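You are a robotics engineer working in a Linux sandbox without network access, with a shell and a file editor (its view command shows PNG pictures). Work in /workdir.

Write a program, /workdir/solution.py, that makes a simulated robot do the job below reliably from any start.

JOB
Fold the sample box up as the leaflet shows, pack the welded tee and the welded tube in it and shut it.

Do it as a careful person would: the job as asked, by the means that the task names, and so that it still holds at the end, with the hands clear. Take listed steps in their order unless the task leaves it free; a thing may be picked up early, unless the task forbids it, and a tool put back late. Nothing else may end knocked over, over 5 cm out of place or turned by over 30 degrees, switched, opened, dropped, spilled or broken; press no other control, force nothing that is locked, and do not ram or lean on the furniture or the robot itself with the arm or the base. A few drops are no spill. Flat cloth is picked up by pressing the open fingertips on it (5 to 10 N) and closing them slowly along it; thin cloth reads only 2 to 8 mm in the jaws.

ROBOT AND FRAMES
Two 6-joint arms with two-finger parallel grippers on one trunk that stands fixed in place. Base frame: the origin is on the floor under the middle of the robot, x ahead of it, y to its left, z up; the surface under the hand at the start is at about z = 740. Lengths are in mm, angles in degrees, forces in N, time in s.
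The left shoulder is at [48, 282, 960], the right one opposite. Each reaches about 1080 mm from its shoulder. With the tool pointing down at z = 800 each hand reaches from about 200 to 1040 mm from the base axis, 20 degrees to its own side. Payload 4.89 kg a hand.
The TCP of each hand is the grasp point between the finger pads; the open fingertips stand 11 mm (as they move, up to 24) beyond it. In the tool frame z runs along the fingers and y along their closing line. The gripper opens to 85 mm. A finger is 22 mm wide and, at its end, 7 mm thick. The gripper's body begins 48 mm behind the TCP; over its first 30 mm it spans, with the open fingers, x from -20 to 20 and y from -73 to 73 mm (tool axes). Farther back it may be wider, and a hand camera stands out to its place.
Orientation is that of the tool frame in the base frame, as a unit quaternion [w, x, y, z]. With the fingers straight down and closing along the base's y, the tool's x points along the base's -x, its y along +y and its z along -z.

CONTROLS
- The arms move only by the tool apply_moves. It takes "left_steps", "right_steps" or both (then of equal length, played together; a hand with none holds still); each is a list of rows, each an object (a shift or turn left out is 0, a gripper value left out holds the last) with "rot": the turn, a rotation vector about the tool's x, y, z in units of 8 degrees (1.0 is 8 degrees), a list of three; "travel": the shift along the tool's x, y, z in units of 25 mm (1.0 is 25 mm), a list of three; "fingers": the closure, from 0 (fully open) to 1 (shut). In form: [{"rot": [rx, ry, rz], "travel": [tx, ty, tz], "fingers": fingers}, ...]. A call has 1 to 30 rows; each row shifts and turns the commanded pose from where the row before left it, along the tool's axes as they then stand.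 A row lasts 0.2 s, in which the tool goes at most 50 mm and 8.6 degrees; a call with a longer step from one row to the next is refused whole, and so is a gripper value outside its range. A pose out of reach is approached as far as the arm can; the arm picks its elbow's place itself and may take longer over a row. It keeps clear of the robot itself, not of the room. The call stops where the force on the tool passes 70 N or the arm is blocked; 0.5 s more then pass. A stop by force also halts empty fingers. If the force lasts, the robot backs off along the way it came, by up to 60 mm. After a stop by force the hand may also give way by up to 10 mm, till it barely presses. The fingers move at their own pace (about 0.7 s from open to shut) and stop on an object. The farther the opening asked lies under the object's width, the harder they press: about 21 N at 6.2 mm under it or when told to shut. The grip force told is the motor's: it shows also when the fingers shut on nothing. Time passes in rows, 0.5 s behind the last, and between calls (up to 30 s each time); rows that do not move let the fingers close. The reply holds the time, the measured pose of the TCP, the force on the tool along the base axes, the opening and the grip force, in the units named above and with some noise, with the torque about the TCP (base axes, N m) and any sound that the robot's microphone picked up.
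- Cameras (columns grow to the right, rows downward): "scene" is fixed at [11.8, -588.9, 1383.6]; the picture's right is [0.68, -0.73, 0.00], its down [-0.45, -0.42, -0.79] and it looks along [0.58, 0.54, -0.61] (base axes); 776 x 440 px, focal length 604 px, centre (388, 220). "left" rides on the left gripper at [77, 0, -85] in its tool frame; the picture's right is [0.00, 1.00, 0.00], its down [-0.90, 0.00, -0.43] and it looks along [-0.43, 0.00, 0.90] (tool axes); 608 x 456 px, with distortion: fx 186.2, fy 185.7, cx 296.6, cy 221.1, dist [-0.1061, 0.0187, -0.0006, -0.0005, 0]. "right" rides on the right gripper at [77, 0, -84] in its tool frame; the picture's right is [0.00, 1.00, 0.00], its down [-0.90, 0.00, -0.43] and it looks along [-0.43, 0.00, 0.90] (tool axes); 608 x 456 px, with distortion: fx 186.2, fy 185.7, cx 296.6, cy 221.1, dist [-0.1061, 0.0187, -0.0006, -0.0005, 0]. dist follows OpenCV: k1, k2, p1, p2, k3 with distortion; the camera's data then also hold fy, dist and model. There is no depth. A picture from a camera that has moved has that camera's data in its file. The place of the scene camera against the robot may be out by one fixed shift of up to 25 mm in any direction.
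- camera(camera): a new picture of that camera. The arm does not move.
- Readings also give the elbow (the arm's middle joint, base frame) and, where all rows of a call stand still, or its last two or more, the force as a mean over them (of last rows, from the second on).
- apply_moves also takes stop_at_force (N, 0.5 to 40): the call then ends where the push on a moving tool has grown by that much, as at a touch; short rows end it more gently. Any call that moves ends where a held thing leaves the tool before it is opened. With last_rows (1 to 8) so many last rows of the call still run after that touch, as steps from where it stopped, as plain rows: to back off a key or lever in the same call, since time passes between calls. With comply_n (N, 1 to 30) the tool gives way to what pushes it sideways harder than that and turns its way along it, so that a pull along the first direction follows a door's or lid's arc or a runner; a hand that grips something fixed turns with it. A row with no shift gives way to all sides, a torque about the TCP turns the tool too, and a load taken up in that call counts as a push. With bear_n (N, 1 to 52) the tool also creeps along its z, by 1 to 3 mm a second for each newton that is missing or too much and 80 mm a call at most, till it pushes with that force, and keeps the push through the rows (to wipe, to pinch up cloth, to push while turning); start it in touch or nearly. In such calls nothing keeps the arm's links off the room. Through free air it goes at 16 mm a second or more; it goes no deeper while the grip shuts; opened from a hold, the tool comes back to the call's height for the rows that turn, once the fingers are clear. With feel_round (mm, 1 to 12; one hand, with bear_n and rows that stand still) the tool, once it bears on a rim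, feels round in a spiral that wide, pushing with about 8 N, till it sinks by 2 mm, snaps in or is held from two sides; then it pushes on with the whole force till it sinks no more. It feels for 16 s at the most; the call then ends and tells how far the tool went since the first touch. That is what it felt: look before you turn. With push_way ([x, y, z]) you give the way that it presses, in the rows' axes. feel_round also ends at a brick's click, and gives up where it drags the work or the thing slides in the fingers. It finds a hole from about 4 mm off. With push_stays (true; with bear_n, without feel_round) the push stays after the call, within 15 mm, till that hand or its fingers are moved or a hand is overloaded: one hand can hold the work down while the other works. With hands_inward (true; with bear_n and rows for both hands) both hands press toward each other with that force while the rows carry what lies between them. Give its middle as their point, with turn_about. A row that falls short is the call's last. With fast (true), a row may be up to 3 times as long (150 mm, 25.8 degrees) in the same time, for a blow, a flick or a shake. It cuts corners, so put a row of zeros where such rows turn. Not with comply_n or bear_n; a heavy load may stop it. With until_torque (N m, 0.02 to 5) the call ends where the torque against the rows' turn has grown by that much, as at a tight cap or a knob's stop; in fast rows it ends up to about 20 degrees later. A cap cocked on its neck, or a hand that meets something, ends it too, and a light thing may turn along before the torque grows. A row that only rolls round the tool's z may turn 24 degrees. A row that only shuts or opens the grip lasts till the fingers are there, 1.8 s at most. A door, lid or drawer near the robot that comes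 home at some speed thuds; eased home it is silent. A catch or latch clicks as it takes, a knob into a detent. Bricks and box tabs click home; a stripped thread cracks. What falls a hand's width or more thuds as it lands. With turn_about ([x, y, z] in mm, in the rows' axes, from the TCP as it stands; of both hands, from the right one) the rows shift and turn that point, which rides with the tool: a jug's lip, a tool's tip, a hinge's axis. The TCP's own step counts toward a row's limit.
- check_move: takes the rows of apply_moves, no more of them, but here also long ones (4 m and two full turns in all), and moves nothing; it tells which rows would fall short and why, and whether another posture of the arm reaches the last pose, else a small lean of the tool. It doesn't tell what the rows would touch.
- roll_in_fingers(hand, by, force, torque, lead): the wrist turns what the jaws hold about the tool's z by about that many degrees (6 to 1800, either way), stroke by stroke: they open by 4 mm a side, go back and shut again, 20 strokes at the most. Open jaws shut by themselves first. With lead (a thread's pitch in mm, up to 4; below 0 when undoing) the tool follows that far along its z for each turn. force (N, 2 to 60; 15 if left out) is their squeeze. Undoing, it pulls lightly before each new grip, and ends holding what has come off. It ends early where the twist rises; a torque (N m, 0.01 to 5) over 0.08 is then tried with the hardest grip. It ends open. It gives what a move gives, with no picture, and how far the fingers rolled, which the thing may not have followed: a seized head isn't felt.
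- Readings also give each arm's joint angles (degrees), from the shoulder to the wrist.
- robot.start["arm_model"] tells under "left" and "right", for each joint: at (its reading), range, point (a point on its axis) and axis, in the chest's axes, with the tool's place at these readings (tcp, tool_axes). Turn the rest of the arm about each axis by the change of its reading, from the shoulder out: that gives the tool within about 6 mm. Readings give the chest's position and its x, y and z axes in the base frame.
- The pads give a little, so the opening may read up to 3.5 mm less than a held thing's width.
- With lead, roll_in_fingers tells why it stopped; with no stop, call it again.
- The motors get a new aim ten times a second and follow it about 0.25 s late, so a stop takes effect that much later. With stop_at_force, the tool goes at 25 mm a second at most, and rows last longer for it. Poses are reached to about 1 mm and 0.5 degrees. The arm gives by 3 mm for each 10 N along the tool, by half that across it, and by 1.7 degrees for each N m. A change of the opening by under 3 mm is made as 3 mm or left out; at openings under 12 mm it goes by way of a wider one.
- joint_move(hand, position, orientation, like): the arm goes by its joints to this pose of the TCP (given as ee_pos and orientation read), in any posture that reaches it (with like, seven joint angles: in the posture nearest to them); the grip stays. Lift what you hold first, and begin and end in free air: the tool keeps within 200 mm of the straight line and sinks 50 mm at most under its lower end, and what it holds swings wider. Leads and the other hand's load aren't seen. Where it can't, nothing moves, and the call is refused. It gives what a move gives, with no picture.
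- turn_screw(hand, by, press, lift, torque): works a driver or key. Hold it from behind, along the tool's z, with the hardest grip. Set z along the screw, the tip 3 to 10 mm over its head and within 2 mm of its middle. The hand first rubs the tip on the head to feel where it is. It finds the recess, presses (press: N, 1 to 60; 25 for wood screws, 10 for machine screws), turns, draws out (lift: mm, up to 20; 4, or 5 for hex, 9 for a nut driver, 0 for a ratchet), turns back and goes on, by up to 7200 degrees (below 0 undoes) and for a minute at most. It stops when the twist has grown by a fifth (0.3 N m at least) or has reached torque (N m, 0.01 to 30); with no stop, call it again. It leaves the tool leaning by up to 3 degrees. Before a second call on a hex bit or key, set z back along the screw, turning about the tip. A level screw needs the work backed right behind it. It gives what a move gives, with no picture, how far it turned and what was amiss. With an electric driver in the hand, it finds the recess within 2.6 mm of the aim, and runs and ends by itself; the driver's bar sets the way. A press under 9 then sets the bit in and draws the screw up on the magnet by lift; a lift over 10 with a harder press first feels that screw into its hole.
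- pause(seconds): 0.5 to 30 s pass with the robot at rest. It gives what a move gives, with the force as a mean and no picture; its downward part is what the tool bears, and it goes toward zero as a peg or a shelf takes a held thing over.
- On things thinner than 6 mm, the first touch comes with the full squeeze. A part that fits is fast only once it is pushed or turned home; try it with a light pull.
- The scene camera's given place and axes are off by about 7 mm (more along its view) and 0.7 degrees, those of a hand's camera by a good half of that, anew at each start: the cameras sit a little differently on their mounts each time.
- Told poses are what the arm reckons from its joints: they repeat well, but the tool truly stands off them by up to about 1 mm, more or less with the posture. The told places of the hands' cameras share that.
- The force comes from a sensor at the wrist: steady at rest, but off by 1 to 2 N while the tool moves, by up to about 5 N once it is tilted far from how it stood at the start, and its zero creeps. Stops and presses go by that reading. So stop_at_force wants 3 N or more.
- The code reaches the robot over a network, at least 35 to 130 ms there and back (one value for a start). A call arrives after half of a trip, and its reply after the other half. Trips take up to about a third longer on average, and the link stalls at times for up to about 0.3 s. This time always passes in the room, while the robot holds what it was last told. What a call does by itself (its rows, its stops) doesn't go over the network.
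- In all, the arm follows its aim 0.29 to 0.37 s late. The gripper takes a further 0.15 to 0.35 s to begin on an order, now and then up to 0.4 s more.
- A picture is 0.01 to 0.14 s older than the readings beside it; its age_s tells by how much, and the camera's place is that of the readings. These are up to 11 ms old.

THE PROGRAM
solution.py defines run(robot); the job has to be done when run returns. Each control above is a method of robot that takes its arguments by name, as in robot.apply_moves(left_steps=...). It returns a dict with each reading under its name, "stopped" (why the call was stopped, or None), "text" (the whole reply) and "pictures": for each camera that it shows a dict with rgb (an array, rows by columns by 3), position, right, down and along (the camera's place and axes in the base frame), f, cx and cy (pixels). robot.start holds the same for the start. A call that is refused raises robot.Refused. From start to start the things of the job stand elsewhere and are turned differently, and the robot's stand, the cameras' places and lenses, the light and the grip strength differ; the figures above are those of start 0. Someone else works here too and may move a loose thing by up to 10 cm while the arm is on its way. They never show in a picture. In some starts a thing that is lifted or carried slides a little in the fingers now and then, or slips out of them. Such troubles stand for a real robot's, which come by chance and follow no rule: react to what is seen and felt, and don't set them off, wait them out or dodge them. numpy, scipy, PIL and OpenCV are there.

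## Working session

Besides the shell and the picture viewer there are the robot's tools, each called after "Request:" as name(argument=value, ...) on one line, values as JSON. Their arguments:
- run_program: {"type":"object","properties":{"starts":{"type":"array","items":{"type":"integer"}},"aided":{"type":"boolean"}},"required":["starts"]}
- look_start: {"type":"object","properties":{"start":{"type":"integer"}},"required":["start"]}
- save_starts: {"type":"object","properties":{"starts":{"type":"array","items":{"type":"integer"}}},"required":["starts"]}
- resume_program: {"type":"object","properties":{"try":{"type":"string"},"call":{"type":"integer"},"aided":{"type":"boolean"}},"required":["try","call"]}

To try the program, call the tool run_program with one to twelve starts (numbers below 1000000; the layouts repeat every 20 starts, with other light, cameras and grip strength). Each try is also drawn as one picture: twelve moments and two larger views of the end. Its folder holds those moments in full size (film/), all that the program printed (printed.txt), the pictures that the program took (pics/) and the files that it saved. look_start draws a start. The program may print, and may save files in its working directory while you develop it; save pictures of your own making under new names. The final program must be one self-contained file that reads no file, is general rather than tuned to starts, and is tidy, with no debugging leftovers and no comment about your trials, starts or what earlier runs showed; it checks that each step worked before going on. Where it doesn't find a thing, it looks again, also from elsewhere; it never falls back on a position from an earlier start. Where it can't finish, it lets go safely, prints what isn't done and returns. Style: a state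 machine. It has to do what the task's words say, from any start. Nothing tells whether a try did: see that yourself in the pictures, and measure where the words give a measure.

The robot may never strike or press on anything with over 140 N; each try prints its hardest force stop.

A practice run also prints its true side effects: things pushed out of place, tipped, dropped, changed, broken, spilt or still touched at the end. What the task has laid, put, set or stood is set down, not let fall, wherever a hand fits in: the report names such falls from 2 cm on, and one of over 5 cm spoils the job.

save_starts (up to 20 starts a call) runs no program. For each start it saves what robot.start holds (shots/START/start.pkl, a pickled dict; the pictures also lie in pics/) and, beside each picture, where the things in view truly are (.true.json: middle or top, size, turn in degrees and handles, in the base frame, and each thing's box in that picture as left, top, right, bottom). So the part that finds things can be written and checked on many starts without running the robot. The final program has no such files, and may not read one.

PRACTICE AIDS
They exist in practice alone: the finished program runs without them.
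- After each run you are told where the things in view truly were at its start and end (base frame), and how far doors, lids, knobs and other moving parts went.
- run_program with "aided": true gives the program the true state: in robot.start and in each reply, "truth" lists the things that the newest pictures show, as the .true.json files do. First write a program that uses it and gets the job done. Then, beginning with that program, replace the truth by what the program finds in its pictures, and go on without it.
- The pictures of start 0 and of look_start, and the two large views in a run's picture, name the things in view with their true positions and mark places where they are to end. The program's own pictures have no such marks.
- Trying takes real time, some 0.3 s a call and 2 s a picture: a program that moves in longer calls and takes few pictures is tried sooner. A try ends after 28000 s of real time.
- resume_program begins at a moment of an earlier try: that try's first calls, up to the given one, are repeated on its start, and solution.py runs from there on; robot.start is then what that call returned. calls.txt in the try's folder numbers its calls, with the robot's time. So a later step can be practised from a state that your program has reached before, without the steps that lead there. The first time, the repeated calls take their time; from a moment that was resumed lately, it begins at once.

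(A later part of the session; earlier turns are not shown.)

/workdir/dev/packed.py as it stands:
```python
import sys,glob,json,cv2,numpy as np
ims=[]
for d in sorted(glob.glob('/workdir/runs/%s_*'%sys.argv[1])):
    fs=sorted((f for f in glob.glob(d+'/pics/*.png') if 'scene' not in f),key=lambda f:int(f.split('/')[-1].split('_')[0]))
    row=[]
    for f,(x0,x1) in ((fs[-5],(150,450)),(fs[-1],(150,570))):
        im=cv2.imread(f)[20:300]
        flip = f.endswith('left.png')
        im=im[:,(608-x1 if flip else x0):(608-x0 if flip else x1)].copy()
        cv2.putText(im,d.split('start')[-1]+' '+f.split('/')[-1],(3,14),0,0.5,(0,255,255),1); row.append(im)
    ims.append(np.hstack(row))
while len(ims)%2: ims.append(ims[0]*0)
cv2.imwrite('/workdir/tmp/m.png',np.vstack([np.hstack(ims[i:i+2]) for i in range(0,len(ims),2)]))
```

Request:
run_program(starts=[720,721,722,723,724,725,726,727,728,729])

```text
start 720: the program ran to its end; ended at 1061 s after 443 calls; force stops 0; side effects: none; picture: runs/098_start720/film.png
truly, at the start (base frame, mm): sample box middle [448.0, -33.0, 741.0], turned -20.0 degrees; welded tee middle [546.0, -344.0, 750.0], turned -30.0 degrees; sample box inside top [448.0, -31.0, 743.0], turned -20.0 degrees; welded tube middle [487.0, 327.0, 750.0], turned -147.0 degrees; sample box right front ear middle [521.0, -173.0, 741.0], turned to -0.0 degrees (shut 90.0, open 0.0); sample box right side middle [557.0, -72.0, 741.0], turned to 0.0 degrees (shut 90.0, open 0.0); sample box wall top middle [403.0, -159.0, 741.0], turned to -0.0 degrees (shut 90.0, open 0.0); sample box front wall middle [412.0, -133.0, 741.0], turned to -0.0 degrees (shut 90.0, open 0.0); sample box inner wall middle [393.0, -185.0, 741.0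], turned to 0.0 degrees (shut 90.0, open 0.0); leaflet middle [754.0, -13.0, 873.0], turned -89.0 degrees; sample box lid middle [518.0, 162.0, 741.0], turned to 0.0 degrees (shut 90.0, open 0.0); sample box lid flap middle [550.0, 253.0, 741.0], turned to 0.0 degrees (shut 90.0, open 0.0); sample box left lid wing middle [419.0, 201.0, 741.0], turned to 0.0 degrees (shut 90.0, open 0.0); sample box right lid wing middle [619.0, 130.0, 741.0], turned to 0.0 degrees (shut 90.0, open 0.0); sample box back wall middle [484.0, 67.0, 741.0], turned to -0.0 degrees (shut 90.0, open 0.0); sample box right back ear middle [593.0, 28.0, 741.0], turned to 0.0 degrees (shut 90.0, open 0.0)
truly, at the end (base frame, mm): sample box inside top [476.0, -33.0, 743.0], turned -1.0 degrees; sample box wall top middle [475.0, -113.0, 791.0], turned to 89.3 degrees (shut 90.0, open 0.0); sample box front wall middle [475.0, -116.0, 766.0], turned to 89.4 degrees (shut 90.0, open 0.0); sample box inner wall middle [475.0, -109.0, 766.0], turned to 89.9 degrees (shut 90.0, open 0.0); sample box lid flap middle [475.0, -105.0, 767.0], turned to 85.9 degrees (shut 90.0, open 0.0); sample box lid middle [476.0, -27.0, 789.0], turned to 93.8 degrees (shut 90.0, open 0.0); sample box right side middle [568.0, -36.0, 766.0], turned to 89.5 degrees (shut 90.0, open 0.0); sample box left lid wing middle [393.0, -29.0, 770.0], turned to 102.7 degrees (shut 90.0, open 0.0); sample box left side middle [384.0, -33.0, 766.0], turned to 89.5 degrees (shut 90.0, open 0.0); sample box back wall middle [477.0, 48.0, 766.0], turned to 87.6 degrees (shut 90.0, open 0.0); leaflet middle [754.0, -13.0, 873.0], turned -89.0 degrees; yellow plug middle [493.0, 626.0, 748.0], turned -90.0 degrees
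truly, parts that move: sample box right front ear turns from 90 (shut) to 0 (open) degrees: -0 at the start, -62.9 to 156.8 on the way, 89.6 at the end; sample box right side turns from 90 (shut) to 0 (open) degrees: 0 at the start, 0 to 155.9 on the way, 89.5 at the end; sample box wall top turns from 90 (shut) to 0 (open) degrees: -0 at the start, -0 to 98.1 on the way, 89.3 at the end; sample box front wall turns from 90 (shut) to 0 (open) degrees: -0 at the start, -0.2 to 90.8 on the way, 89.4 at the end; sample box inner wall turns from 90 (shut) to 0 (open) degrees: 0 at the start, -2.4 to 108.9 on the way, 89.9 at the end; sample box lid turns from 90 (shut) to 0 (open) degrees: 0 at the start, -0.3 to 93.8 on the way, 93.8 at the end; sample box lid flap turns from 90 (shut) to 0 (open) degrees: 0 at the start, -2.8 to 99.5 on the way, 85.9 at the end; sample box left lid wing turns from 90 (shut) to 0 (open) degrees: 0 at the start, -0.1 to 172 on the way, 102.7 at the end
The box is folded, packed and shut.

start 721: the program ran to its end; ended at 1152 s after 463 calls; force stops 0; side effects: none; picture: runs/098_start721/film.png
truly, at the start (base frame, mm): sample box middle [491.0, 70.0, 741.0], turned 0.0 degrees; welded tee middle [471.0, -298.0, 750.0], turned 55.0 degrees; sample box inside top [491.0, 72.0, 743.0], turned 0.0 degrees; welded tube middle [393.0, 436.0, 750.0], turned -96.0 degrees; sample box right front ear middle [608.0, -36.0, 741.0], turned to -0.0 degrees (shut 90.0, open 0.0); sample box inner wall middle [492.0, -91.0, 741.0], turned to 0.0 degrees (shut 90.0, open 0.0); leaflet middle [762.0, 90.0, 873.0], turned -91.0 degrees; sample box wall top middle [492.0, -64.0, 741.0], turned to -0.0 degrees (shut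 90.0, open 0.0); sample box lid flap middle [489.0, 374.0, 741.0], turned to 0.0 degrees (shut 90.0, open 0.0); sample box front wall middle [492.0, -36.0, 741.0], turned to -0.0 degrees (shut 90.0, open 0.0); sample box lid middle [490.0, 278.0, 741.0], turned to 0.0 degrees (shut 90.0, open 0.0); sample box right side middle [607.0, 71.0, 741.0], turned to 0.0 degrees (shut 90.0, open 0.0); sample box right lid wing middle [596.0, 281.0, 741.0], turned to 0.0 degrees (shut 90.0, open 0.0); sample box left lid wing middle [384.0, 280.0, 741.0], turned to 0.0 degrees (shut 90.0, open 0.0); sample box back wall middle [490.0, 177.0, 741.0], turned to -0.0 degrees (shut 90.0, open 0.0); sample box right back ear middle [606.0, 177.0, 741.0], turned to 0.0 degrees (shut 90.0, open 0.0)
truly, at the end (base frame, mm): sample box middle [475.0, 1.0, 741.0], turned -1.0 degrees; sample box inside top [475.0, 3.0, 743.0], turned -1.0 degrees; sample box wall top middle [474.0, -78.0, 791.0], turned to 88.9 degrees (shut 90.0, open 0.0); sample box front wall middle [474.0, -81.0, 766.0], turned to 89.4 degrees (shut 90.0, open 0.0); sample box inner wall middle [474.0, -74.0, 767.0], turned to 90.3 degrees (shut 90.0, open 0.0); sample box lid flap middle [474.0, -69.0, 767.0], turned to 86.1 degrees (shut 90.0, open 0.0); sample box lid middle [475.0, 8.0, 789.0], turned to 93.6 degrees (shut 90.0, open 0.0); sample box right side middle [567.0, 0.0, 766.0], turned to 89.4 degrees (shut 90.0, open 0.0); sample box left lid wing middle [392.0, 6.0, 770.0], turned to 102.5 degrees (shut 90.0, open 0.0); sample box left side middle [383.0, 2.0, 766.0], turned to 89.4 degrees (shut 90.0, open 0.0); sample box back wall middle [476.0, 84.0, 766.0], turned to 87.6 degrees (shut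 90.0, open 0.0); sample box left back ear middle [412.0, 80.0, 766.0], turned to 89.4 degrees (shut 90.0, open 0.0); leaflet middle [762.0, 90.0, 873.0], turned -91.0 degrees
truly, parts that move: sample box right front ear turns from 90 (shut) to 0 (open) degrees: -0 at the start, -68.2 to 156.1 on the way, 89.6 at the end; sample box inner wall turns from 90 (shut) to 0 (open) degrees: 0 at the start, -4.3 to 108.7 on the way, 90.3 at the end; sample box wall top turns from 90 (shut) to 0 (open) degrees: -0 at the start, -0 to 98.5 on the way, 88.9 at the end; sample box lid flap turns from 90 (shut) to 0 (open) degrees: 0 at the start, -5.5 to 97.9 on the way, 86.1 at the end; sample box front wall turns from 90 (shut) to 0 (open) degrees: -0 at the start, -0.2 to 90.9 on the way, 89.4 at the end; sample box lid turns from 90 (shut) to 0 (open) degrees: 0 at the start, -0.3 to 93.6 on the way, 93.6 at the end; sample box right side turns from 90 (shut) to 0 (open) degrees: 0 at the start, 0 to 157.6 on the way, 89.4 at the end; sample box right lid wing turns from 90 (shut) to 0 (open) degrees: 0 at the start, 0 to 172 on the way, 102.4 at the end
Could not make room for the folding: the right hand was stopped (stopped in row 4 (right hand): the held thing left the tool; the commanded pose is now the measured one).
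The box is folded, packed and shut.

start 722: the program ran to its end; ended at 1100 s after 442 calls; force stops 0; side effects: none; picture: runs/098_start722/film.png
truly, at the start (base frame, mm): sample box middle [408.0, 65.0, 741.0], turned 5.0 degrees; welded tee middle [607.0, -299.0, 750.0], turned -19.0 degrees; sample box inside top [408.0, 67.0, 743.0], turned 5.0 degrees; welded tube middle [490.0, 498.0, 750.0], turned 15.0 degrees; leaflet middle [720.0, 46.0, 873.0], turned -92.0 degrees; sample box right front ear middle [533.0, -32.0, 741.0], turned to -0.0 degrees (shut 90.0, open 0.0); sample box right lid wing middle [495.0, 284.0, 741.0], turned to 0.0 degrees (shut 90.0, open 0.0); sample box lid flap middle [381.0, 368.0, 741.0], turned to 0.0 degrees (shut 90.0, open 0.0); sample box inner wall middle [422.0, -96.0, 741.0], turned to 0.0 degrees (shut 90.0, open 0.0); sample box right side middle [524.0, 75.0, 741.0], turned to 0.0 degrees (shut 90.0, open 0.0); sample box wall top middle [420.0, -69.0, 741.0], turned to -0.0 degrees (shut 90.0, open 0.0); sample box lid middle [390.0, 271.0, 741.0], turned to 0.0 degrees (shut 90.0, open 0.0); sample box front wall middle [417.0, -41.0, 741.0], turned to -0.0 degrees (shut 90.0, open 0.0); sample box right back ear middle [514.0, 180.0, 741.0], turned to 0.0 degrees (shut 90.0, open 0.0); sample box back wall middle [399.0, 171.0, 741.0], turned to -0.0 degrees (shut 90.0, open 0.0); sample box left lid wing middle [284.0, 265.0, 741.0], turned to 0.0 degrees (shut 90.0, open 0.0)
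truly, at the end (base frame, mm): sample box middle [425.0, -1.0, 741.0], turned 1.0 degrees; sample box inside top [425.0, 1.0, 743.0], turned 1.0 degrees; sample box wall top middle [427.0, -80.0, 791.0], turned to 90.1 degrees (shut 90.0, open 0.0); sample box front wall middle [427.0, -83.0, 766.0], turned to 89.4 degrees (shut 90.0, open 0.0); sample box inner wall middle [427.0, -76.0, 766.0], turned to 89.1 degrees (shut 90.0, open 0.0); sample box lid flap middle [426.0, -71.0, 767.0], turned to 85.9 degrees (shut 90.0, open 0.0); sample box lid middle [425.0, 6.0, 789.0], turned to 93.8 degrees (shut 90.0, open 0.0); sample box right lid wing middle [508.0, 5.0, 770.0], turned to 102.5 degrees (shut 90.0, open 0.0); sample box right side middle [517.0, 1.0, 766.0], turned to 89.5 degrees (shut 90.0, open 0.0); sample box left lid wing middle [342.0, 1.0, 770.0], turned to 102.5 degrees (shut 90.0, open 0.0); sample box left side middle [333.0, -3.0, 766.0], turned to 89.5 degrees (shut 90.0, open 0.0); sample box back wall middle [423.0, 82.0, 766.0], turned to 87.6 degrees (shut 90.0, open 0.0); leaflet middle [720.0, 46.0, 873.0], turned -92.0 degrees
truly, parts that move: sample box right front ear turns from 90 (shut) to 0 (open) degrees: -0 at the start, -68.1 to 156.4 on the way, 89.6 at the end; sample box right lid wing turns from 90 (shut) to 0 (open) degrees: 0 at the start, 0 to 172 on the way, 102.5 at the end; sample box lid flap turns from 90 (shut) to 0 (open) degrees: 0 at the start, -1 to 98.2 on the way, 85.9 at the end; sample box inner wall turns from 90 (shut) to 0 (open) degrees: 0 at the start, -2.9 to 108.4 on the way, 89.1 at the end; sample box right side turns from 90 (shut) to 0 (open) degrees: 0 at the start, 0 to 157.5 on the way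, 89.5 at the end; sample box wall top turns from 90 (shut) to 0 (open) degrees: -0 at the start, -0 to 98.5 on the way, 90.1 at the end; sample box lid turns from 90 (shut) to 0 (open) degrees: 0 at the start, -0.3 to 93.8 on the way, 93.8 at the end; sample box front wall turns from 90 (shut) to 0 (open) degrees: -0 at the start, -0.2 to 90.9 on the way, 89.4 at the end
The box is folded, packed and shut.

start 723: the program ran to its end; ended at 1123 s after 455 calls; force stops 0; side effects: none; picture: runs/098_start723/film.png
truly, at the start (base frame, mm): sample box middle [468.0, -41.0, 741.0], turned 17.0 degrees; welded tee middle [327.0, -296.0, 750.0], turned 153.0 degrees; sample box inside top [468.0, -40.0, 743.0], turned 17.0 degrees; welded tube middle [574.0, 280.0, 750.0], turned 84.0 degrees; sample box right lid wing middle [509.0, 191.0, 741.0], turned to 0.0 degrees (shut 90.0, open 0.0); sample box right back ear middle [549.0, 94.0, 742.0], turned to 0.0 degrees (shut 90.0, open 0.0); leaflet middle [727.0, 2.0, 873.0], turned -89.0 degrees; sample box inner wall middle [515.0, -196.0, 741.0], turned to -0.0 degrees (shut 90.0, open 0.0); sample box wall top middle [507.0, -170.0, 741.0], turned to -0.0 degrees (shut 90.0, open 0.0); sample box lid middle [408.0, 157.0, 741.0], turned to 0.0 degrees (shut 90.0, open 0.0); sample box lid flap middle [380.0, 250.0, 742.0], turned to 0.0 degrees (shut 90.0, open 0.0); sample box right side middle [580.0, -8.0, 741.0], turned to 0.0 degrees (shut 90.0, open 0.0); sample box front wall middle [499.0, -143.0, 741.0], turned to -0.0 degrees (shut 90.0, open 0.0); sample box back wall middle [438.0, 61.0, 741.0], turned to -0.0 degrees (shut 90.0, open 0.0); sample box right front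 ear middle [610.0, -111.0, 741.0], turned to -0.0 degrees (shut 90.0, open 0.0); sample box left front ear middle [388.0, -178.0, 742.0], turned to 0.0 degrees (shut 90.0, open 0.0)
truly, at the end (base frame, mm): sample box inside top [427.0, -32.0, 743.0], turned 1.0 degrees; sample box wall top middle [428.0, -112.0, 791.0], turned to 88.5 degrees (shut 90.0, open 0.0); sample box front wall middle [429.0, -116.0, 766.0], turned to 89.4 degrees (shut 90.0, open 0.0); sample box inner wall middle [428.0, -109.0, 767.0], turned to 90.7 degrees (shut 90.0, open 0.0); sample box lid flap middle [428.0, -104.0, 767.0], turned to 85.9 degrees (shut 90.0, open 0.0); sample box lid middle [426.0, -27.0, 789.0], turned to 93.8 degrees (shut 90.0, open 0.0); sample box right lid wing middle [509.0, -28.0, 770.0], turned to 102.6 degrees (shut 90.0, open 0.0); sample box right side middle [518.0, -32.0, 766.0], turned to 89.5 degrees (shut 90.0, open 0.0); sample box left lid wing middle [344.0, -32.0, 770.0], turned to 102.4 degrees (shut 90.0, open 0.0); sample box left side middle [335.0, -36.0, 766.0], turned to 89.5 degrees (shut 90.0, open 0.0); sample box back wall middle [425.0, 49.0, 766.0], turned to 87.6 degrees (shut 90.0, open 0.0); leaflet middle [727.0, 2.0, 873.0], turned -89.0 degrees; yellow plug middle [443.0, 627.0, 748.0], turned -90.0 degrees
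truly, parts that move: sample box right lid wing turns from 90 (shut) to 0 (open) degrees: 0 at the start, 0 to 172 on the way, 102.6 at the end; sample box right back ear turns from 90 (shut) to 0 (open) degrees: 0 at the start, -68 to 159.9 on the way, 89.4 at the end; sample box inner wall turns from 90 (shut) to 0 (open) degrees: -0 at the start, -3 to 110 on the way, 90.7 at the end; sample box wall top turns from 90 (shut) to 0 (open) degrees: -0 at the start, -0 to 98.7 on the way, 88.5 at the end; sample box lid turns from 90 (shut) to 0 (open) degrees: 0 at the start, -0.3 to 93.8 on the way, 93.8 at the end; sample box lid flap turns from 90 (shut) to 0 (open) degrees: 0 at the start, -1.6 to 99 on the way, 85.9 at the end; sample box right side turns from 90 (shut) to 0 (open) degrees: 0 at the start, 0 to 157.5 on the way, 89.5 at the end; sample box front wall turns from 90 (shut) to 0 (open) degrees: -0 at the start, -0.2 to 90.9 on the way, 89.4 at the end
Could not make room for the folding: the tee is no longer where it was seen.
The box is folded, packed and shut.

start 724: the program ran to its end; ended at 1175 s after 469 calls; force stops 1, the hardest at 70 N; side effects: none; picture: runs/098_start724/film.png
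truly, at the start (base frame, mm): sample box middle [600.0, -7.0, 741.0], turned 16.0 degrees; welded tee middle [682.0, -359.0, 750.0], turned 163.0 degrees; sample box inside top [600.0, -5.0, 743.0], turned 16.0 degrees; welded tube middle [712.0, 364.0, 750.0], turned -1.0 degrees; sample box lid middle [543.0, 192.0, 741.0], turned to 0.0 degrees (shut 90.0, open 0.0); sample box inner wall middle [645.0, -162.0, 741.0], turned to 0.0 degrees (shut 90.0, open 0.0); sample box left front ear middle [518.0, -142.0, 741.0], turned to -0.0 degrees (shut 90.0, open 0.0); sample box wall top middle [637.0, -136.0, 741.0], turned to -0.0 degrees (shut 90.0, open 0.0); sample box back wall middle [571.0, 95.0, 741.0], turned to -0.0 degrees (shut 90.0, open 0.0); sample box right lid wing middle [644.0, 225.0, 741.0], turned to 0.0 degrees (shut 90.0, open 0.0); sample box front wall middle [630.0, -109.0, 741.0], turned to -0.0 degrees (shut 90.0, open 0.0); sample box lid flap middle [516.0, 285.0, 741.0], turned to 0.0 degrees (shut 90.0, open 0.0); sample box right back ear middle [683.0, 127.0, 741.0], turned to 0.0 degrees (shut 90.0, open 0.0); sample box left lid wing middle [440.0, 166.0, 741.0], turned to 0.0 degrees (shut 90.0, open 0.0); sample box left back ear middle [460.0, 63.0, 741.0], turned to 0.0 degrees (shut 90.0, open 0.0); sample box left side middle [489.0, -39.0, 741.0], turned to 0.0 degrees (shut 90.0, open 0.0)
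truly, at the end (base frame, mm): sample box inside top [579.0, -6.0, 743.0], turned 1.0 degrees; sample box wall top middle [580.0, -86.0, 791.0], turned to 88.2 degrees (shut 90.0, open 0.0); sample box front wall middle [580.0, -90.0, 766.0], turned to 89.4 degrees (shut 90.0, open 0.0); sample box inner wall middle [580.0, -82.0, 767.0], turned to 90.9 degrees (shut 90.0, open 0.0); sample box lid flap middle [580.0, -78.0, 767.0], turned to 86.0 degrees (shut 90.0, open 0.0); sample box lid middle [578.0, -1.0, 789.0], turned to 93.7 degrees (shut 90.0, open 0.0); sample box right side middle [670.0, -6.0, 766.0], turned to 89.5 degrees (shut 90.0, open 0.0); sample box left lid wing middle [496.0, -5.0, 770.0], turned to 102.4 degrees (shut 90.0, open 0.0); sample box left side middle [487.0, -9.0, 766.0], turned to 89.5 degrees (shut 90.0, open 0.0); sample box back wall middle [577.0, 75.0, 766.0], turned to 87.6 degrees (shut 90.0, open 0.0); leaflet middle [864.0, -8.0, 873.0], turned -85.0 degrees; yellow plug middle [593.0, 626.0, 748.0], turned -90.0 degrees
truly, parts that move: sample box lid turns from 90 (shut) to 0 (open) degrees: 0 at the start, -0.3 to 93.7 on the way, 93.7 at the end; sample box inner wall turns from 90 (shut) to 0 (open) degrees: 0 at the start, -3.4 to 108.5 on the way, 90.9 at the end; sample box left front ear turns from 90 (shut) to 0 (open) degrees: -0 at the start, -68.6 to 157.1 on the way, 89.6 at the end; sample box wall top turns from 90 (shut) to 0 (open) degrees: -0 at the start, -0 to 98.4 on the way, 88.2 at the end; sample box back wall turns from 90 (shut) to 0 (open) degrees: -0 at the start, -0 to 88 on the way, 87.6 at the end; sample box right lid wing turns from 90 (shut) to 0 (open) degrees: 0 at the start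, -0.3 to 172 on the way, 102.6 at the end; sample box front wall turns from 90 (shut) to 0 (open) degrees: -0 at the start, -0.2 to 91.7 on the way, 89.4 at the end; sample box lid flap turns from 90 (shut) to 0 (open) degrees: 0 at the start, -5.7 to 101.2 on the way, 86 at the end
Could not stand the side walls up: the left hand was stopped (stopped in row 5 (right hand): the force on the tool passed its limit at 70 N (the readings are from after the stop); the commanded pose is now the measured one).
The box is folded, packed and shut.

start 725: the program ran to its end; ended at 1153 s after 469 calls; force stops 0; side effects: none; picture: runs/098_start725/film.png
truly, at the start (base frame, mm): sample box middle [491.0, -98.0, 741.0], turned 26.0 degrees; welded tee middle [602.0, -387.0, 750.0], turned 39.0 degrees; sample box inside top [490.0, -97.0, 743.0], turned 26.0 degrees; welded tube middle [509.0, 312.0, 750.0], turned 152.0 degrees; sample box inner wall middle [562.0, -243.0, 741.0], turned to -0.0 degrees (shut 90.0, open 0.0); sample box wall top middle [550.0, -218.0, 741.0], turned to -0.0 degrees (shut 90.0, open 0.0); sample box front wall middle [538.0, -193.0, 741.0], turned to -0.0 degrees (shut 90.0, open 0.0); sample box left front ear middle [434.0, -246.0, 741.0], turned to -0.0 degrees (shut 90.0, open 0.0); sample box right front ear middle [643.0, -143.0, 741.0], turned to -0.0 degrees (shut 90.0, open 0.0); sample box right back ear middle [549.0, 48.0, 741.0], turned to 0.0 degrees (shut 90.0, open 0.0); sample box right lid wing middle [493.0, 137.0, 741.0], turned to 0.0 degrees (shut 90.0, open 0.0); sample box back wall middle [444.0, -3.0, 741.0], turned to -0.0 degrees (shut 90.0, open 0.0); sample box lid middle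 [400.0, 88.0, 741.0], turned to 0.0 degrees (shut 90.0, open 0.0); sample box right side middle [595.0, -47.0, 741.0], turned to 0.0 degrees (shut 90.0, open 0.0); leaflet middle [822.0, -89.0, 873.0], turned -90.0 degrees; sample box left side middle [387.0, -149.0, 741.0], turned to 0.0 degrees (shut 90.0, open 0.0)
truly, at the end (base frame, mm): sample box inside top [526.0, -31.0, 743.0], turned -1.0 degrees; sample box wall top middle [524.0, -112.0, 791.0], turned to 88.4 degrees (shut 90.0, open 0.0); sample box front wall middle [524.0, -115.0, 766.0], turned to 89.4 degrees (shut 90.0, open 0.0); sample box inner wall middle [525.0, -108.0, 767.0], turned to 90.8 degrees (shut 90.0, open 0.0); sample box lid flap middle [525.0, -103.0, 767.0], turned to 85.9 degrees (shut 90.0, open 0.0); sample box lid middle [526.0, -26.0, 789.0], turned to 93.8 degrees (shut 90.0, open 0.0); sample box right side middle [618.0, -35.0, 766.0], turned to 89.5 degrees (shut 90.0, open 0.0); sample box left lid wing middle [443.0, -27.0, 770.0], turned to 102.4 degrees (shut 90.0, open 0.0); sample box left side middle [434.0, -32.0, 766.0], turned to 89.5 degrees (shut 90.0, open 0.0); sample box back wall middle [527.0, 50.0, 766.0], turned to 87.6 degrees (shut 90.0, open 0.0); leaflet middle [822.0, -89.0, 873.0], turned -90.0 degrees; yellow plug middle [543.0, 577.0, 748.0], turned -90.0 degrees
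truly, parts that move: sample box inner wall turns from 90 (shut) to 0 (open) degrees: -0 at the start, -5.9 to 108.4 on the way, 90.8 at the end; sample box wall top turns from 90 (shut) to 0 (open) degrees: -0 at the start, -0 to 98.6 on the way, 88.4 at the end; sample box front wall turns from 90 (shut) to 0 (open) degrees: -0 at the start, -0.2 to 90.7 on the way, 89.4 at the end; sample box left front ear turns from 90 (shut) to 0 (open) degrees: -0 at the start, -67.7 to 157.5 on the way, 89.6 at the end; sample box right front ear turns from 90 (shut) to 0 (open) degrees: -0 at the start, -65.6 to 155.9 on the way, 89.6 at the end; sample box right back ear turns from 90 (shut) to 0 (open) degrees: 0 at the start, -65.5 to 158.2 on the way, 89.4 at the end; sample box right lid wing turns from 90 (shut) to 0 (open) degrees: 0 at the start, -0.1 to 172 on the way, 102.6 at the end; sample box back wall turns from 90 (shut) to 0 (open) degrees: -0 at the start, -0 to 90.5 on the way, 87.6 at the end
Could not pack the tee and the tube: the tee is no longer where it was seen.
The box is folded, packed and shut.

start 726: the program ran to its end; ended at 1121 s after 433 calls; force stops 0; side effects: none; picture: runs/098_start726/film.png
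truly, at the start (base frame, mm): sample box middle [478.0, -122.0, 741.0], turned 3.0 degrees; welded tee middle [616.0, -494.0, 750.0], turned -148.0 degrees; sample box inside top [477.0, -120.0, 743.0], turned 3.0 degrees; welded tube middle [467.0, 309.0, 750.0], turned 88.0 degrees; sample box right front ear middle [599.0, -223.0, 741.0], turned to -0.0 degrees (shut 90.0, open 0.0); sample box inner wall middle [486.0, -283.0, 741.0], turned to 0.0 degrees (shut 90.0, open 0.0); sample box wall top middle [484.0, -256.0, 741.0], turned to -0.0 degrees (shut 90.0, open 0.0); sample box front wall middle [483.0, -228.0, 741.0], turned to -0.0 degrees (shut 90.0, open 0.0); leaflet middle [758.0, -122.0, 873.0], turned -90.0 degrees; sample box right lid wing middle [572.0, 94.0, 741.0], turned to 0.0 degrees (shut 90.0, open 0.0); sample box right back ear middle [588.0, -10.0, 741.0], turned to 0.0 degrees (shut 90.0, open 0.0); sample box lid middle [467.0, 85.0, 741.0], turned to 0.0 degrees (shut 90.0, open 0.0); sample box back wall middle [472.0, -15.0, 741.0], turned to -0.0 degrees (shut 90.0, open 0.0); sample box right side middle [594.0, -116.0, 741.0], turned to 0.0 degrees (shut 90.0, open 0.0); sample box lid flap middle [462.0, 182.0, 741.0], turned to 0.0 degrees (shut 90.0, open 0.0); sample box left front ear middle [367.0, -235.0, 741.0], turned to -0.0 degrees (shut 90.0, open 0.0)
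truly, at the end (base frame, mm): sample box middle [475.0, -36.0, 741.0], turned -2.0 degrees; sample box inside top [475.0, -34.0, 743.0], turned -2.0 degrees; sample box wall top middle [473.0, -115.0, 791.0], turned to 89.0 degrees (shut 90.0, open 0.0); sample box front wall middle [473.0, -118.0, 766.0], turned to 89.4 degrees (shut 90.0, open 0.0); sample box inner wall middle [473.0, -111.0, 767.0], turned to 90.2 degrees (shut 90.0, open 0.0); sample box lid flap middle [473.0, -106.0, 766.0], turned to 85.6 degrees (shut 90.0, open 0.0); sample box lid middle [476.0, -29.0, 788.0], turned to 94.1 degrees (shut 90.0, open 0.0); sample box right side middle [567.0, -39.0, 766.0], turned to 89.9 degrees (shut 90.0, open 0.0); sample box left lid wing middle [393.0, -29.0, 770.0], turned to 102.7 degrees (shut 90.0, open 0.0); sample box left side middle [384.0, -34.0, 766.0], turned to 89.6 degrees (shut 90.0, open 0.0); leaflet middle [758.0, -122.0, 873.0], turned -90.0 degrees; sample box back wall middle [478.0, 46.0, 766.0], turned to 87.6 degrees (shut 90.0, open 0.0); yellow plug middle [493.0, 526.0, 748.0], turned -90.0 degrees
truly, parts that move: sample box right front ear turns from 90 (shut) to 0 (open) degrees: -0 at the start, -68.1 to 156.5 on the way, 89.6 at the end; sample box inner wall turns from 90 (shut) to 0 (open) degrees: 0 at the start, -4.5 to 108.7 on the way, 90.2 at the end; sample box wall top turns from 90 (shut) to 0 (open) degrees: -0 at the start, -0 to 98.6 on the way, 89 at the end; sample box front wall turns from 90 (shut) to 0 (open) degrees: -0 at the start, -0.2 to 90.8 on the way, 89.4 at the end; sample box right lid wing turns from 90 (shut) to 0 (open) degrees: 0 at the start, 0 to 172 on the way, 102.6 at the end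; sample box right back ear turns from 90 (shut) to 0 (open) degrees: 0 at the start, -68 to 159.2 on the way, 89.4 at the end; sample box lid turns from 90 (shut) to 0 (open) degrees: 0 at the start, -0.3 to 94.1 on the way, 94.1 at the end; sample box back wall turns from 90 (shut) to 0 (open) degrees: -0 at the start, -0 to 90.5 on the way, 87.6 at the end
The box is folded, packed and shut.

start 727: the program ran to its end; ended at 1161 s after 472 calls; force stops 0; side effects: none; picture: runs/098_start727/film.png
truly, at the start (base frame, mm): sample box middle [576.0, -132.0, 741.0], turned 7.0 degrees; welded tee middle [535.0, -410.0, 750.0], turned 77.0 degrees; sample box inside top [576.0, -130.0, 743.0], turned 7.0 degrees; welded tube middle [510.0, 354.0, 750.0], turned -9.0 degrees; sample box inner wall middle [596.0, -292.0, 741.0], turned to 0.0 degrees (shut 90.0, open 0.0); sample box wall top middle [593.0, -265.0, 741.0], turned to -0.0 degrees (shut 90.0, open 0.0); sample box front wall middle [589.0, -237.0, 741.0], turned to -0.0 degrees (shut 90.0, open 0.0); sample box left front ear middle [474.0, -253.0, 741.0], turned to -0.0 degrees (shut 90.0, open 0.0); sample box right front ear middle [704.0, -224.0, 741.0], turned to -0.0 degrees (shut 90.0, open 0.0); sample box left side middle [460.0, -146.0, 741.0], turned to 0.0 degrees (shut 90.0, open 0.0); sample box lid flap middle [537.0, 170.0, 741.0], turned to 0.0 degrees (shut 90.0, open 0.0); sample box right lid wing middle [654.0, 90.0, 741.0], turned to 0.0 degrees (shut 90.0, open 0.0); sample box lid middle [549.0, 74.0, 741.0], turned to 0.0 degrees (shut 90.0, open 0.0); sample box right side middle [691.0, -117.0, 741.0], turned to 0.0 degrees (shut 90.0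, open 0.0); sample box left lid wing middle [444.0, 64.0, 741.0], turned to 0.0 degrees (shut 90.0, open 0.0); sample box back wall middle [562.0, -26.0, 741.0], turned to -0.0 degrees (shut 90.0, open 0.0)
truly, at the end (base frame, mm): sample box inside top [525.0, -33.0, 743.0], turned -1.0 degrees; sample box wall top middle [524.0, -113.0, 790.0], turned to 93.5 degrees (shut 90.0, open 0.0); sample box front wall middle [524.0, -117.0, 766.0], turned to 89.4 degrees (shut 90.0, open 0.0); sample box inner wall middle [524.0, -109.0, 766.0], turned to 85.7 degrees (shut 90.0, open 0.0); sample box lid flap middle [524.0, -105.0, 767.0], turned to 86.1 degrees (shut 90.0, open 0.0); sample box lid middle [525.0, -28.0, 789.0], turned to 93.6 degrees (shut 90.0, open 0.0); sample box right side middle [617.0, -36.0, 766.0], turned to 89.6 degrees (shut 90.0, open 0.0); sample box left lid wing middle [443.0, -29.0, 770.0], turned to 102.6 degrees (shut 90.0, open 0.0); sample box left side middle [434.0, -33.0, 766.0], turned to 89.6 degrees (shut 90.0, open 0.0); sample box back wall middle [527.0, 48.0, 766.0], turned to 87.6 degrees (shut 90.0, open 0.0); leaflet middle [821.0, -49.0, 873.0], turned -89.0 degrees; yellow plug middle [543.0, 577.0, 748.0], turned -90.0 degrees
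truly, parts that move: sample box inner wall turns from 90 (shut) to 0 (open) degrees: 0 at the start, -6.2 to 108.6 on the way, 85.7 at the end; sample box wall top turns from 90 (shut) to 0 (open) degrees: -0 at the start, -0 to 98.7 on the way, 93.5 at the end; sample box front wall turns from 90 (shut) to 0 (open) degrees: -0 at the start, -0.2 to 90.8 on the way, 89.4 at the end; sample box left front ear turns from 90 (shut) to 0 (open) degrees: -0 at the start, -68.5 to 159.9 on the way, 89.6 at the end; sample box right front ear turns from 90 (shut) to 0 (open) degrees: -0 at the start, -67.9 to 158 on the way, 89.6 at the end; sample box left side turns from 90 (shut) to 0 (open) degrees: 0 at the start, 0 to 157.6 on the way, 89.6 at the end; sample box lid flap turns from 90 (shut) to 0 (open) degrees: 0 at the start, -2.8 to 99.6 on the way, 86.1 at the end; sample box right lid wing turns from 90 (shut) to 0 (open) degrees: 0 at the start, 0 to 172 on the way, 102.6 at the end
The box is folded, packed and shut.

start 728: the program ran to its end; ended at 1267 s after 523 calls; force stops 0; side effects: none; picture: runs/098_start728/film.png
truly, at the start (base frame, mm): sample box middle [575.0, -95.0, 741.0], turned -12.0 degrees; welded tee middle [609.0, -363.0, 750.0], turned -34.0 degrees; sample box inside top [575.0, -94.0, 743.0], turned -12.0 degrees; welded tube middle [590.0, 335.0, 750.0], turned 25.0 degrees; sample box inner wall middle [542.0, -253.0, 741.0], turned to 0.0 degrees (shut 90.0, open 0.0); sample box wall top middle [547.0, -227.0, 741.0], turned to -0.0 degrees (shut 90.0, open 0.0); sample box front wall middle [553.0, -199.0, 741.0], turned to -0.0 degrees (shut 90.0, open 0.0); sample box right front ear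 middle [666.0, -224.0, 741.0], turned to -0.0 degrees (shut 90.0, open 0.0); sample box left front ear middle [439.0, -176.0, 741.0], turned to -0.0 degrees (shut 90.0, open 0.0); sample box lid flap middle [638.0, 202.0, 741.0], turned to 0.0 degrees (shut 90.0, open 0.0); sample box right side middle [689.0, -119.0, 741.0], turned to 0.0 degrees (shut 90.0, open 0.0); sample box lid middle [618.0, 108.0, 741.0], turned to 0.0 degrees (shut 90.0, open 0.0); sample box left lid wing middle [515.0, 132.0, 741.0], turned to 0.0 degrees (shut 90.0, open 0.0); sample box left side middle [461.0, -71.0, 741.0], turned to 0.0 degrees (shut 90.0, open 0.0); sample box right lid wing middle [722.0, 89.0, 741.0], turned to 0.0 degrees (shut 90.0, open 0.0); sample box back wall middle [597.0, 9.0, 741.0], turned to -0.0 degrees (shut 90.0, open 0.0)
truly, at the end (base frame, mm): sample box inside top [578.0, -52.0, 743.0], turned -3.0 degrees; sample box wall top middle [573.0, -132.0, 791.0], turned to 88.0 degrees (shut 90.0, open 0.0); sample box front wall middle [573.0, -135.0, 766.0], turned to 89.4 degrees (shut 90.0, open 0.0); sample box inner wall middle [573.0, -128.0, 767.0], turned to 91.2 degrees (shut 90.0, open 0.0); sample box lid flap middle [574.0, -124.0, 767.0], turned to 85.9 degrees (shut 90.0, open 0.0); sample box left front ear middle [511.0, -128.0, 766.0], turned to 89.6 degrees (shut 90.0, open 0.0); sample box lid middle [578.0, -47.0, 789.0], turned to 93.8 degrees (shut 90.0, open 0.0); sample box right side middle [669.0, -59.0, 766.0], turned to 89.5 degrees (shut 90.0, open 0.0); sample box left lid wing middle [495.0, -45.0, 770.0], turned to 102.5 degrees (shut 90.0, open 0.0); sample box left side middle [486.0, -48.0, 766.0], turned to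 89.5 degrees (shut 90.0, open 0.0); sample box back wall middle [582.0, 29.0, 766.0], turned to 87.6 degrees (shut 90.0, open 0.0); sample box left back ear middle [518.0, 28.0, 766.0], turned to 89.4 degrees (shut 90.0, open 0.0); leaflet middle [872.0, -38.0, 873.0], turned -88.0 degrees; yellow plug middle [593.0, 626.0, 748.0], turned -90.0 degrees
truly, parts that move: sample box inner wall turns from 90 (shut) to 0 (open) degrees: 0 at the start, -4.1 to 108.1 on the way, 91.2 at the end; sample box wall top turns from 90 (shut) to 0 (open) degrees: -0 at the start, -0 to 98.8 on the way, 88 at the end; sample box front wall turns from 90 (shut) to 0 (open) degrees: -0 at the start, -0.2 to 90.8 on the way, 89.4 at the end; sample box right front ear turns from 90 (shut) to 0 (open) degrees: -0 at the start, -67.7 to 156.6 on the way, 89.6 at the end; sample box left front ear turns from 90 (shut) to 0 (open) degrees: -0 at the start, -69.5 to 157.3 on the way, 89.6 at the end; sample box lid flap turns from 90 (shut) to 0 (open) degrees: 0 at the start, -3.7 to 99 on the way, 85.9 at the end; sample box right side turns from 90 (shut) to 0 (open) degrees: 0 at the start, 0 to 157.4 on the way, 89.5 at the end; sample box lid turns from 90 (shut) to 0 (open) degrees: 0 at the start, -0.7 to 93.8 on the way, 93.8 at the end
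Could not stand the back wall and the lid up: the flap panel did not come off the table.
Could not pack the tee and the tube: the tee is no longer where it was seen.
The box is folded, packed and shut.

start 729: the program ran to its end; ended at 1142 s after 468 calls; force stops 0; side effects: none; picture: runs/098_start729/film.png
truly, at the start (base frame, mm): sample box middle [527.0, -54.0, 741.0], turned -15.0 degrees; welded tee middle [608.0, -318.0, 750.0], turned -58.0 degrees; sample box inside top [528.0, -53.0, 743.0], turned -15.0 degrees; welded tube middle [560.0, 356.0, 750.0], turned 169.0 degrees; sample box right front ear middle [611.0, -188.0, 741.0], turned to -0.0 degrees (shut 90.0, open 0.0); leaflet middle [818.0, -102.0, 873.0], turned -86.0 degrees; sample box right side middle [639.0, -84.0, 741.0], turned to 0.0 degrees (shut 90.0, open 0.0); sample box inner wall middle [485.0, -210.0, 741.0], turned to 0.0 degrees (shut 90.0, open 0.0); sample box wall top middle [492.0, -184.0, 741.0], turned to -0.0 degrees (shut 90.0, open 0.0); sample box front wall middle [500.0, -157.0, 741.0], turned to -0.0 degrees (shut 90.0, open 0.0); sample box lid middle [581.0, 146.0, 741.0], turned to 0.0 degrees (shut 90.0, open 0.0); sample box lid flap middle [606.0, 239.0, 741.0], turned to 0.0 degrees (shut 90.0, open 0.0); sample box left lid wing middle [480.0, 177.0, 741.0], turned to 0.0 degrees (shut 90.0, open 0.0); sample box right lid wing middle [684.0, 121.0, 741.0], turned to 0.0 degrees (shut 90.0, open 0.0); sample box back wall middle [555.0, 48.0, 741.0], turned to -0.0 degrees (shut 90.0, open 0.0); sample box right back ear middle [667.0, 18.0, 741.0], turned to 0.0 degrees (shut 90.0, open 0.0)
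truly, at the end (base frame, mm): sample box middle [527.0, -39.0, 741.0], turned -2.0 degrees; sample box inside top [527.0, -38.0, 743.0], turned -2.0 degrees; sample box wall top middle [525.0, -118.0, 791.0], turned to 87.2 degrees (shut 90.0, open 0.0); sample box front wall middle [525.0, -121.0, 766.0], turned to 89.4 degrees (shut 90.0, open 0.0); sample box inner wall middle [525.0, -114.0, 767.0], turned to 91.9 degrees (shut 90.0, open 0.0); sample box lid flap middle [525.0, -109.0, 766.0], turned to 85.9 degrees (shut 90.0, open 0.0); sample box lid middle [527.0, -32.0, 789.0], turned to 93.9 degrees (shut 90.0, open 0.0); sample box right side middle [619.0, -42.0, 766.0], turned to 89.5 degrees (shut 90.0, open 0.0); sample box left lid wing middle [444.0, -32.0, 770.0], turned to 102.7 degrees (shut 90.0, open 0.0); sample box left side middle [435.0, -36.0, 766.0], turned to 89.5 degrees (shut 90.0, open 0.0); sample box back wall middle [530.0, 43.0, 766.0], turned to 87.6 degrees (shut 90.0, open 0.0); leaflet middle [818.0, -102.0, 873.0], turned -86.0 degrees; yellow plug middle [543.0, 576.0, 748.0], turned -90.0 degrees
truly, parts that move: sample box right front ear turns from 90 (shut) to 0 (open) degrees: -0 at the start, -68.1 to 155.7 on the way, 89.6 at the end; sample box right side turns from 90 (shut) to 0 (open) degrees: 0 at the start, 0 to 157.5 on the way, 89.5 at the end; sample box inner wall turns from 90 (shut) to 0 (open) degrees: 0 at the start, -3.5 to 110.7 on the way, 91.9 at the end; sample box wall top turns from 90 (shut) to 0 (open) degrees: -0 at the start, -0 to 97.8 on the way, 87.2 at the end; sample box front wall turns from 90 (shut) to 0 (open) degrees: -0 at the start, -0.3 to 91.1 on the way, 89.4 at the end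; sample box lid turns from 90 (shut) to 0 (open) degrees: 0 at the start, -0.3 to 93.9 on the way, 93.9 at the end; sample box lid flap turns from 90 (shut) to 0 (open) degrees: 0 at the start, -5.8 to 100.4 on the way, 85.9 at the end; sample box left lid wing turns from 90 (shut) to 0 (open) degrees: 0 at the start, 0 to 172 on the way, 102.7 at the end
The box is folded, packed and shut.
```

```bash
cd /workdir && python3 dev/packed.py 098; grep -n -i "70 N\|passed its" runs/098_start724/calls.txt | head; head -c 1500 runs/098_start724/calls.txt
```

```text
1 1.5 s apply_moves
2 2.6 s apply_moves
3 4.4 s apply_moves
4 5.7 s apply_moves
5 5.8 s camera
6 6.0 s camera
7 6.1 s camera
8 7.8 s apply_moves
9 9.0 s apply_moves
10 11.3 s apply_moves
11 11.4 s camera
12 14.2 s apply_moves
13 14.3 s camera
14 19.3 s apply_moves
15 19.4 s camera
16 22.4 s apply_moves
17 22.5 s camera
18 25.5 s apply_moves
19 26.0 s camera
20 28.8 s apply_moves
21 28.9 s camera
22 31.9 s apply_moves
23 32.0 s camera
24 37.0 s apply_moves
25 37.1 s camera
26 40.0 s apply_moves
27 40.2 s camera
28 43.5 s apply_moves
29 44.5 s apply_moves
30 44.8 s camera
31 53.5 s apply_moves
32 53.6 s camera
33 56.5 s apply_moves
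34 58.5 s apply_moves
35 58.6 s camera
36 61.8 s apply_moves
37 64.1 s apply_moves
38 64.2 s camera
39 66.7 s apply_moves
40 69.7 s apply_moves
41 69.8 s camera
42 72.0 s apply_moves
43 73.5 s apply_moves
44 79.0 s apply_moves
45 84.5 s apply_moves
46 87.4 s apply_moves
47 89.5 s apply_moves
48 91.0 s apply_moves
49 96.6 s apply_moves
50 97.5 s apply_moves
51 100.8 s apply_moves
52 101.8 s apply_moves
53 101.9 s camera
54 104.8 s apply_moves
55 105.0 s camera
56 108.4 s apply_moves
57 110.7 s apply_moves
58 112.3 s apply_moves
59 113.8 s apply_moves
60 116.3 s apply_moves
61 117.7 s apply_moves
62 118.8 s apply_moves
63 120.1 s apply_moves
64 122.4 s apply_moves
65 122.6 s camera
66 126.4 s apply_moves
67 128.5 s apply_moves
68 130.2 s apply_moves
69 131.7 s apply_moves
70 133.8 s apply_moves
71 135.4 s apply_moves
72 137.0 s apply_moves
73 141.3 s a
```

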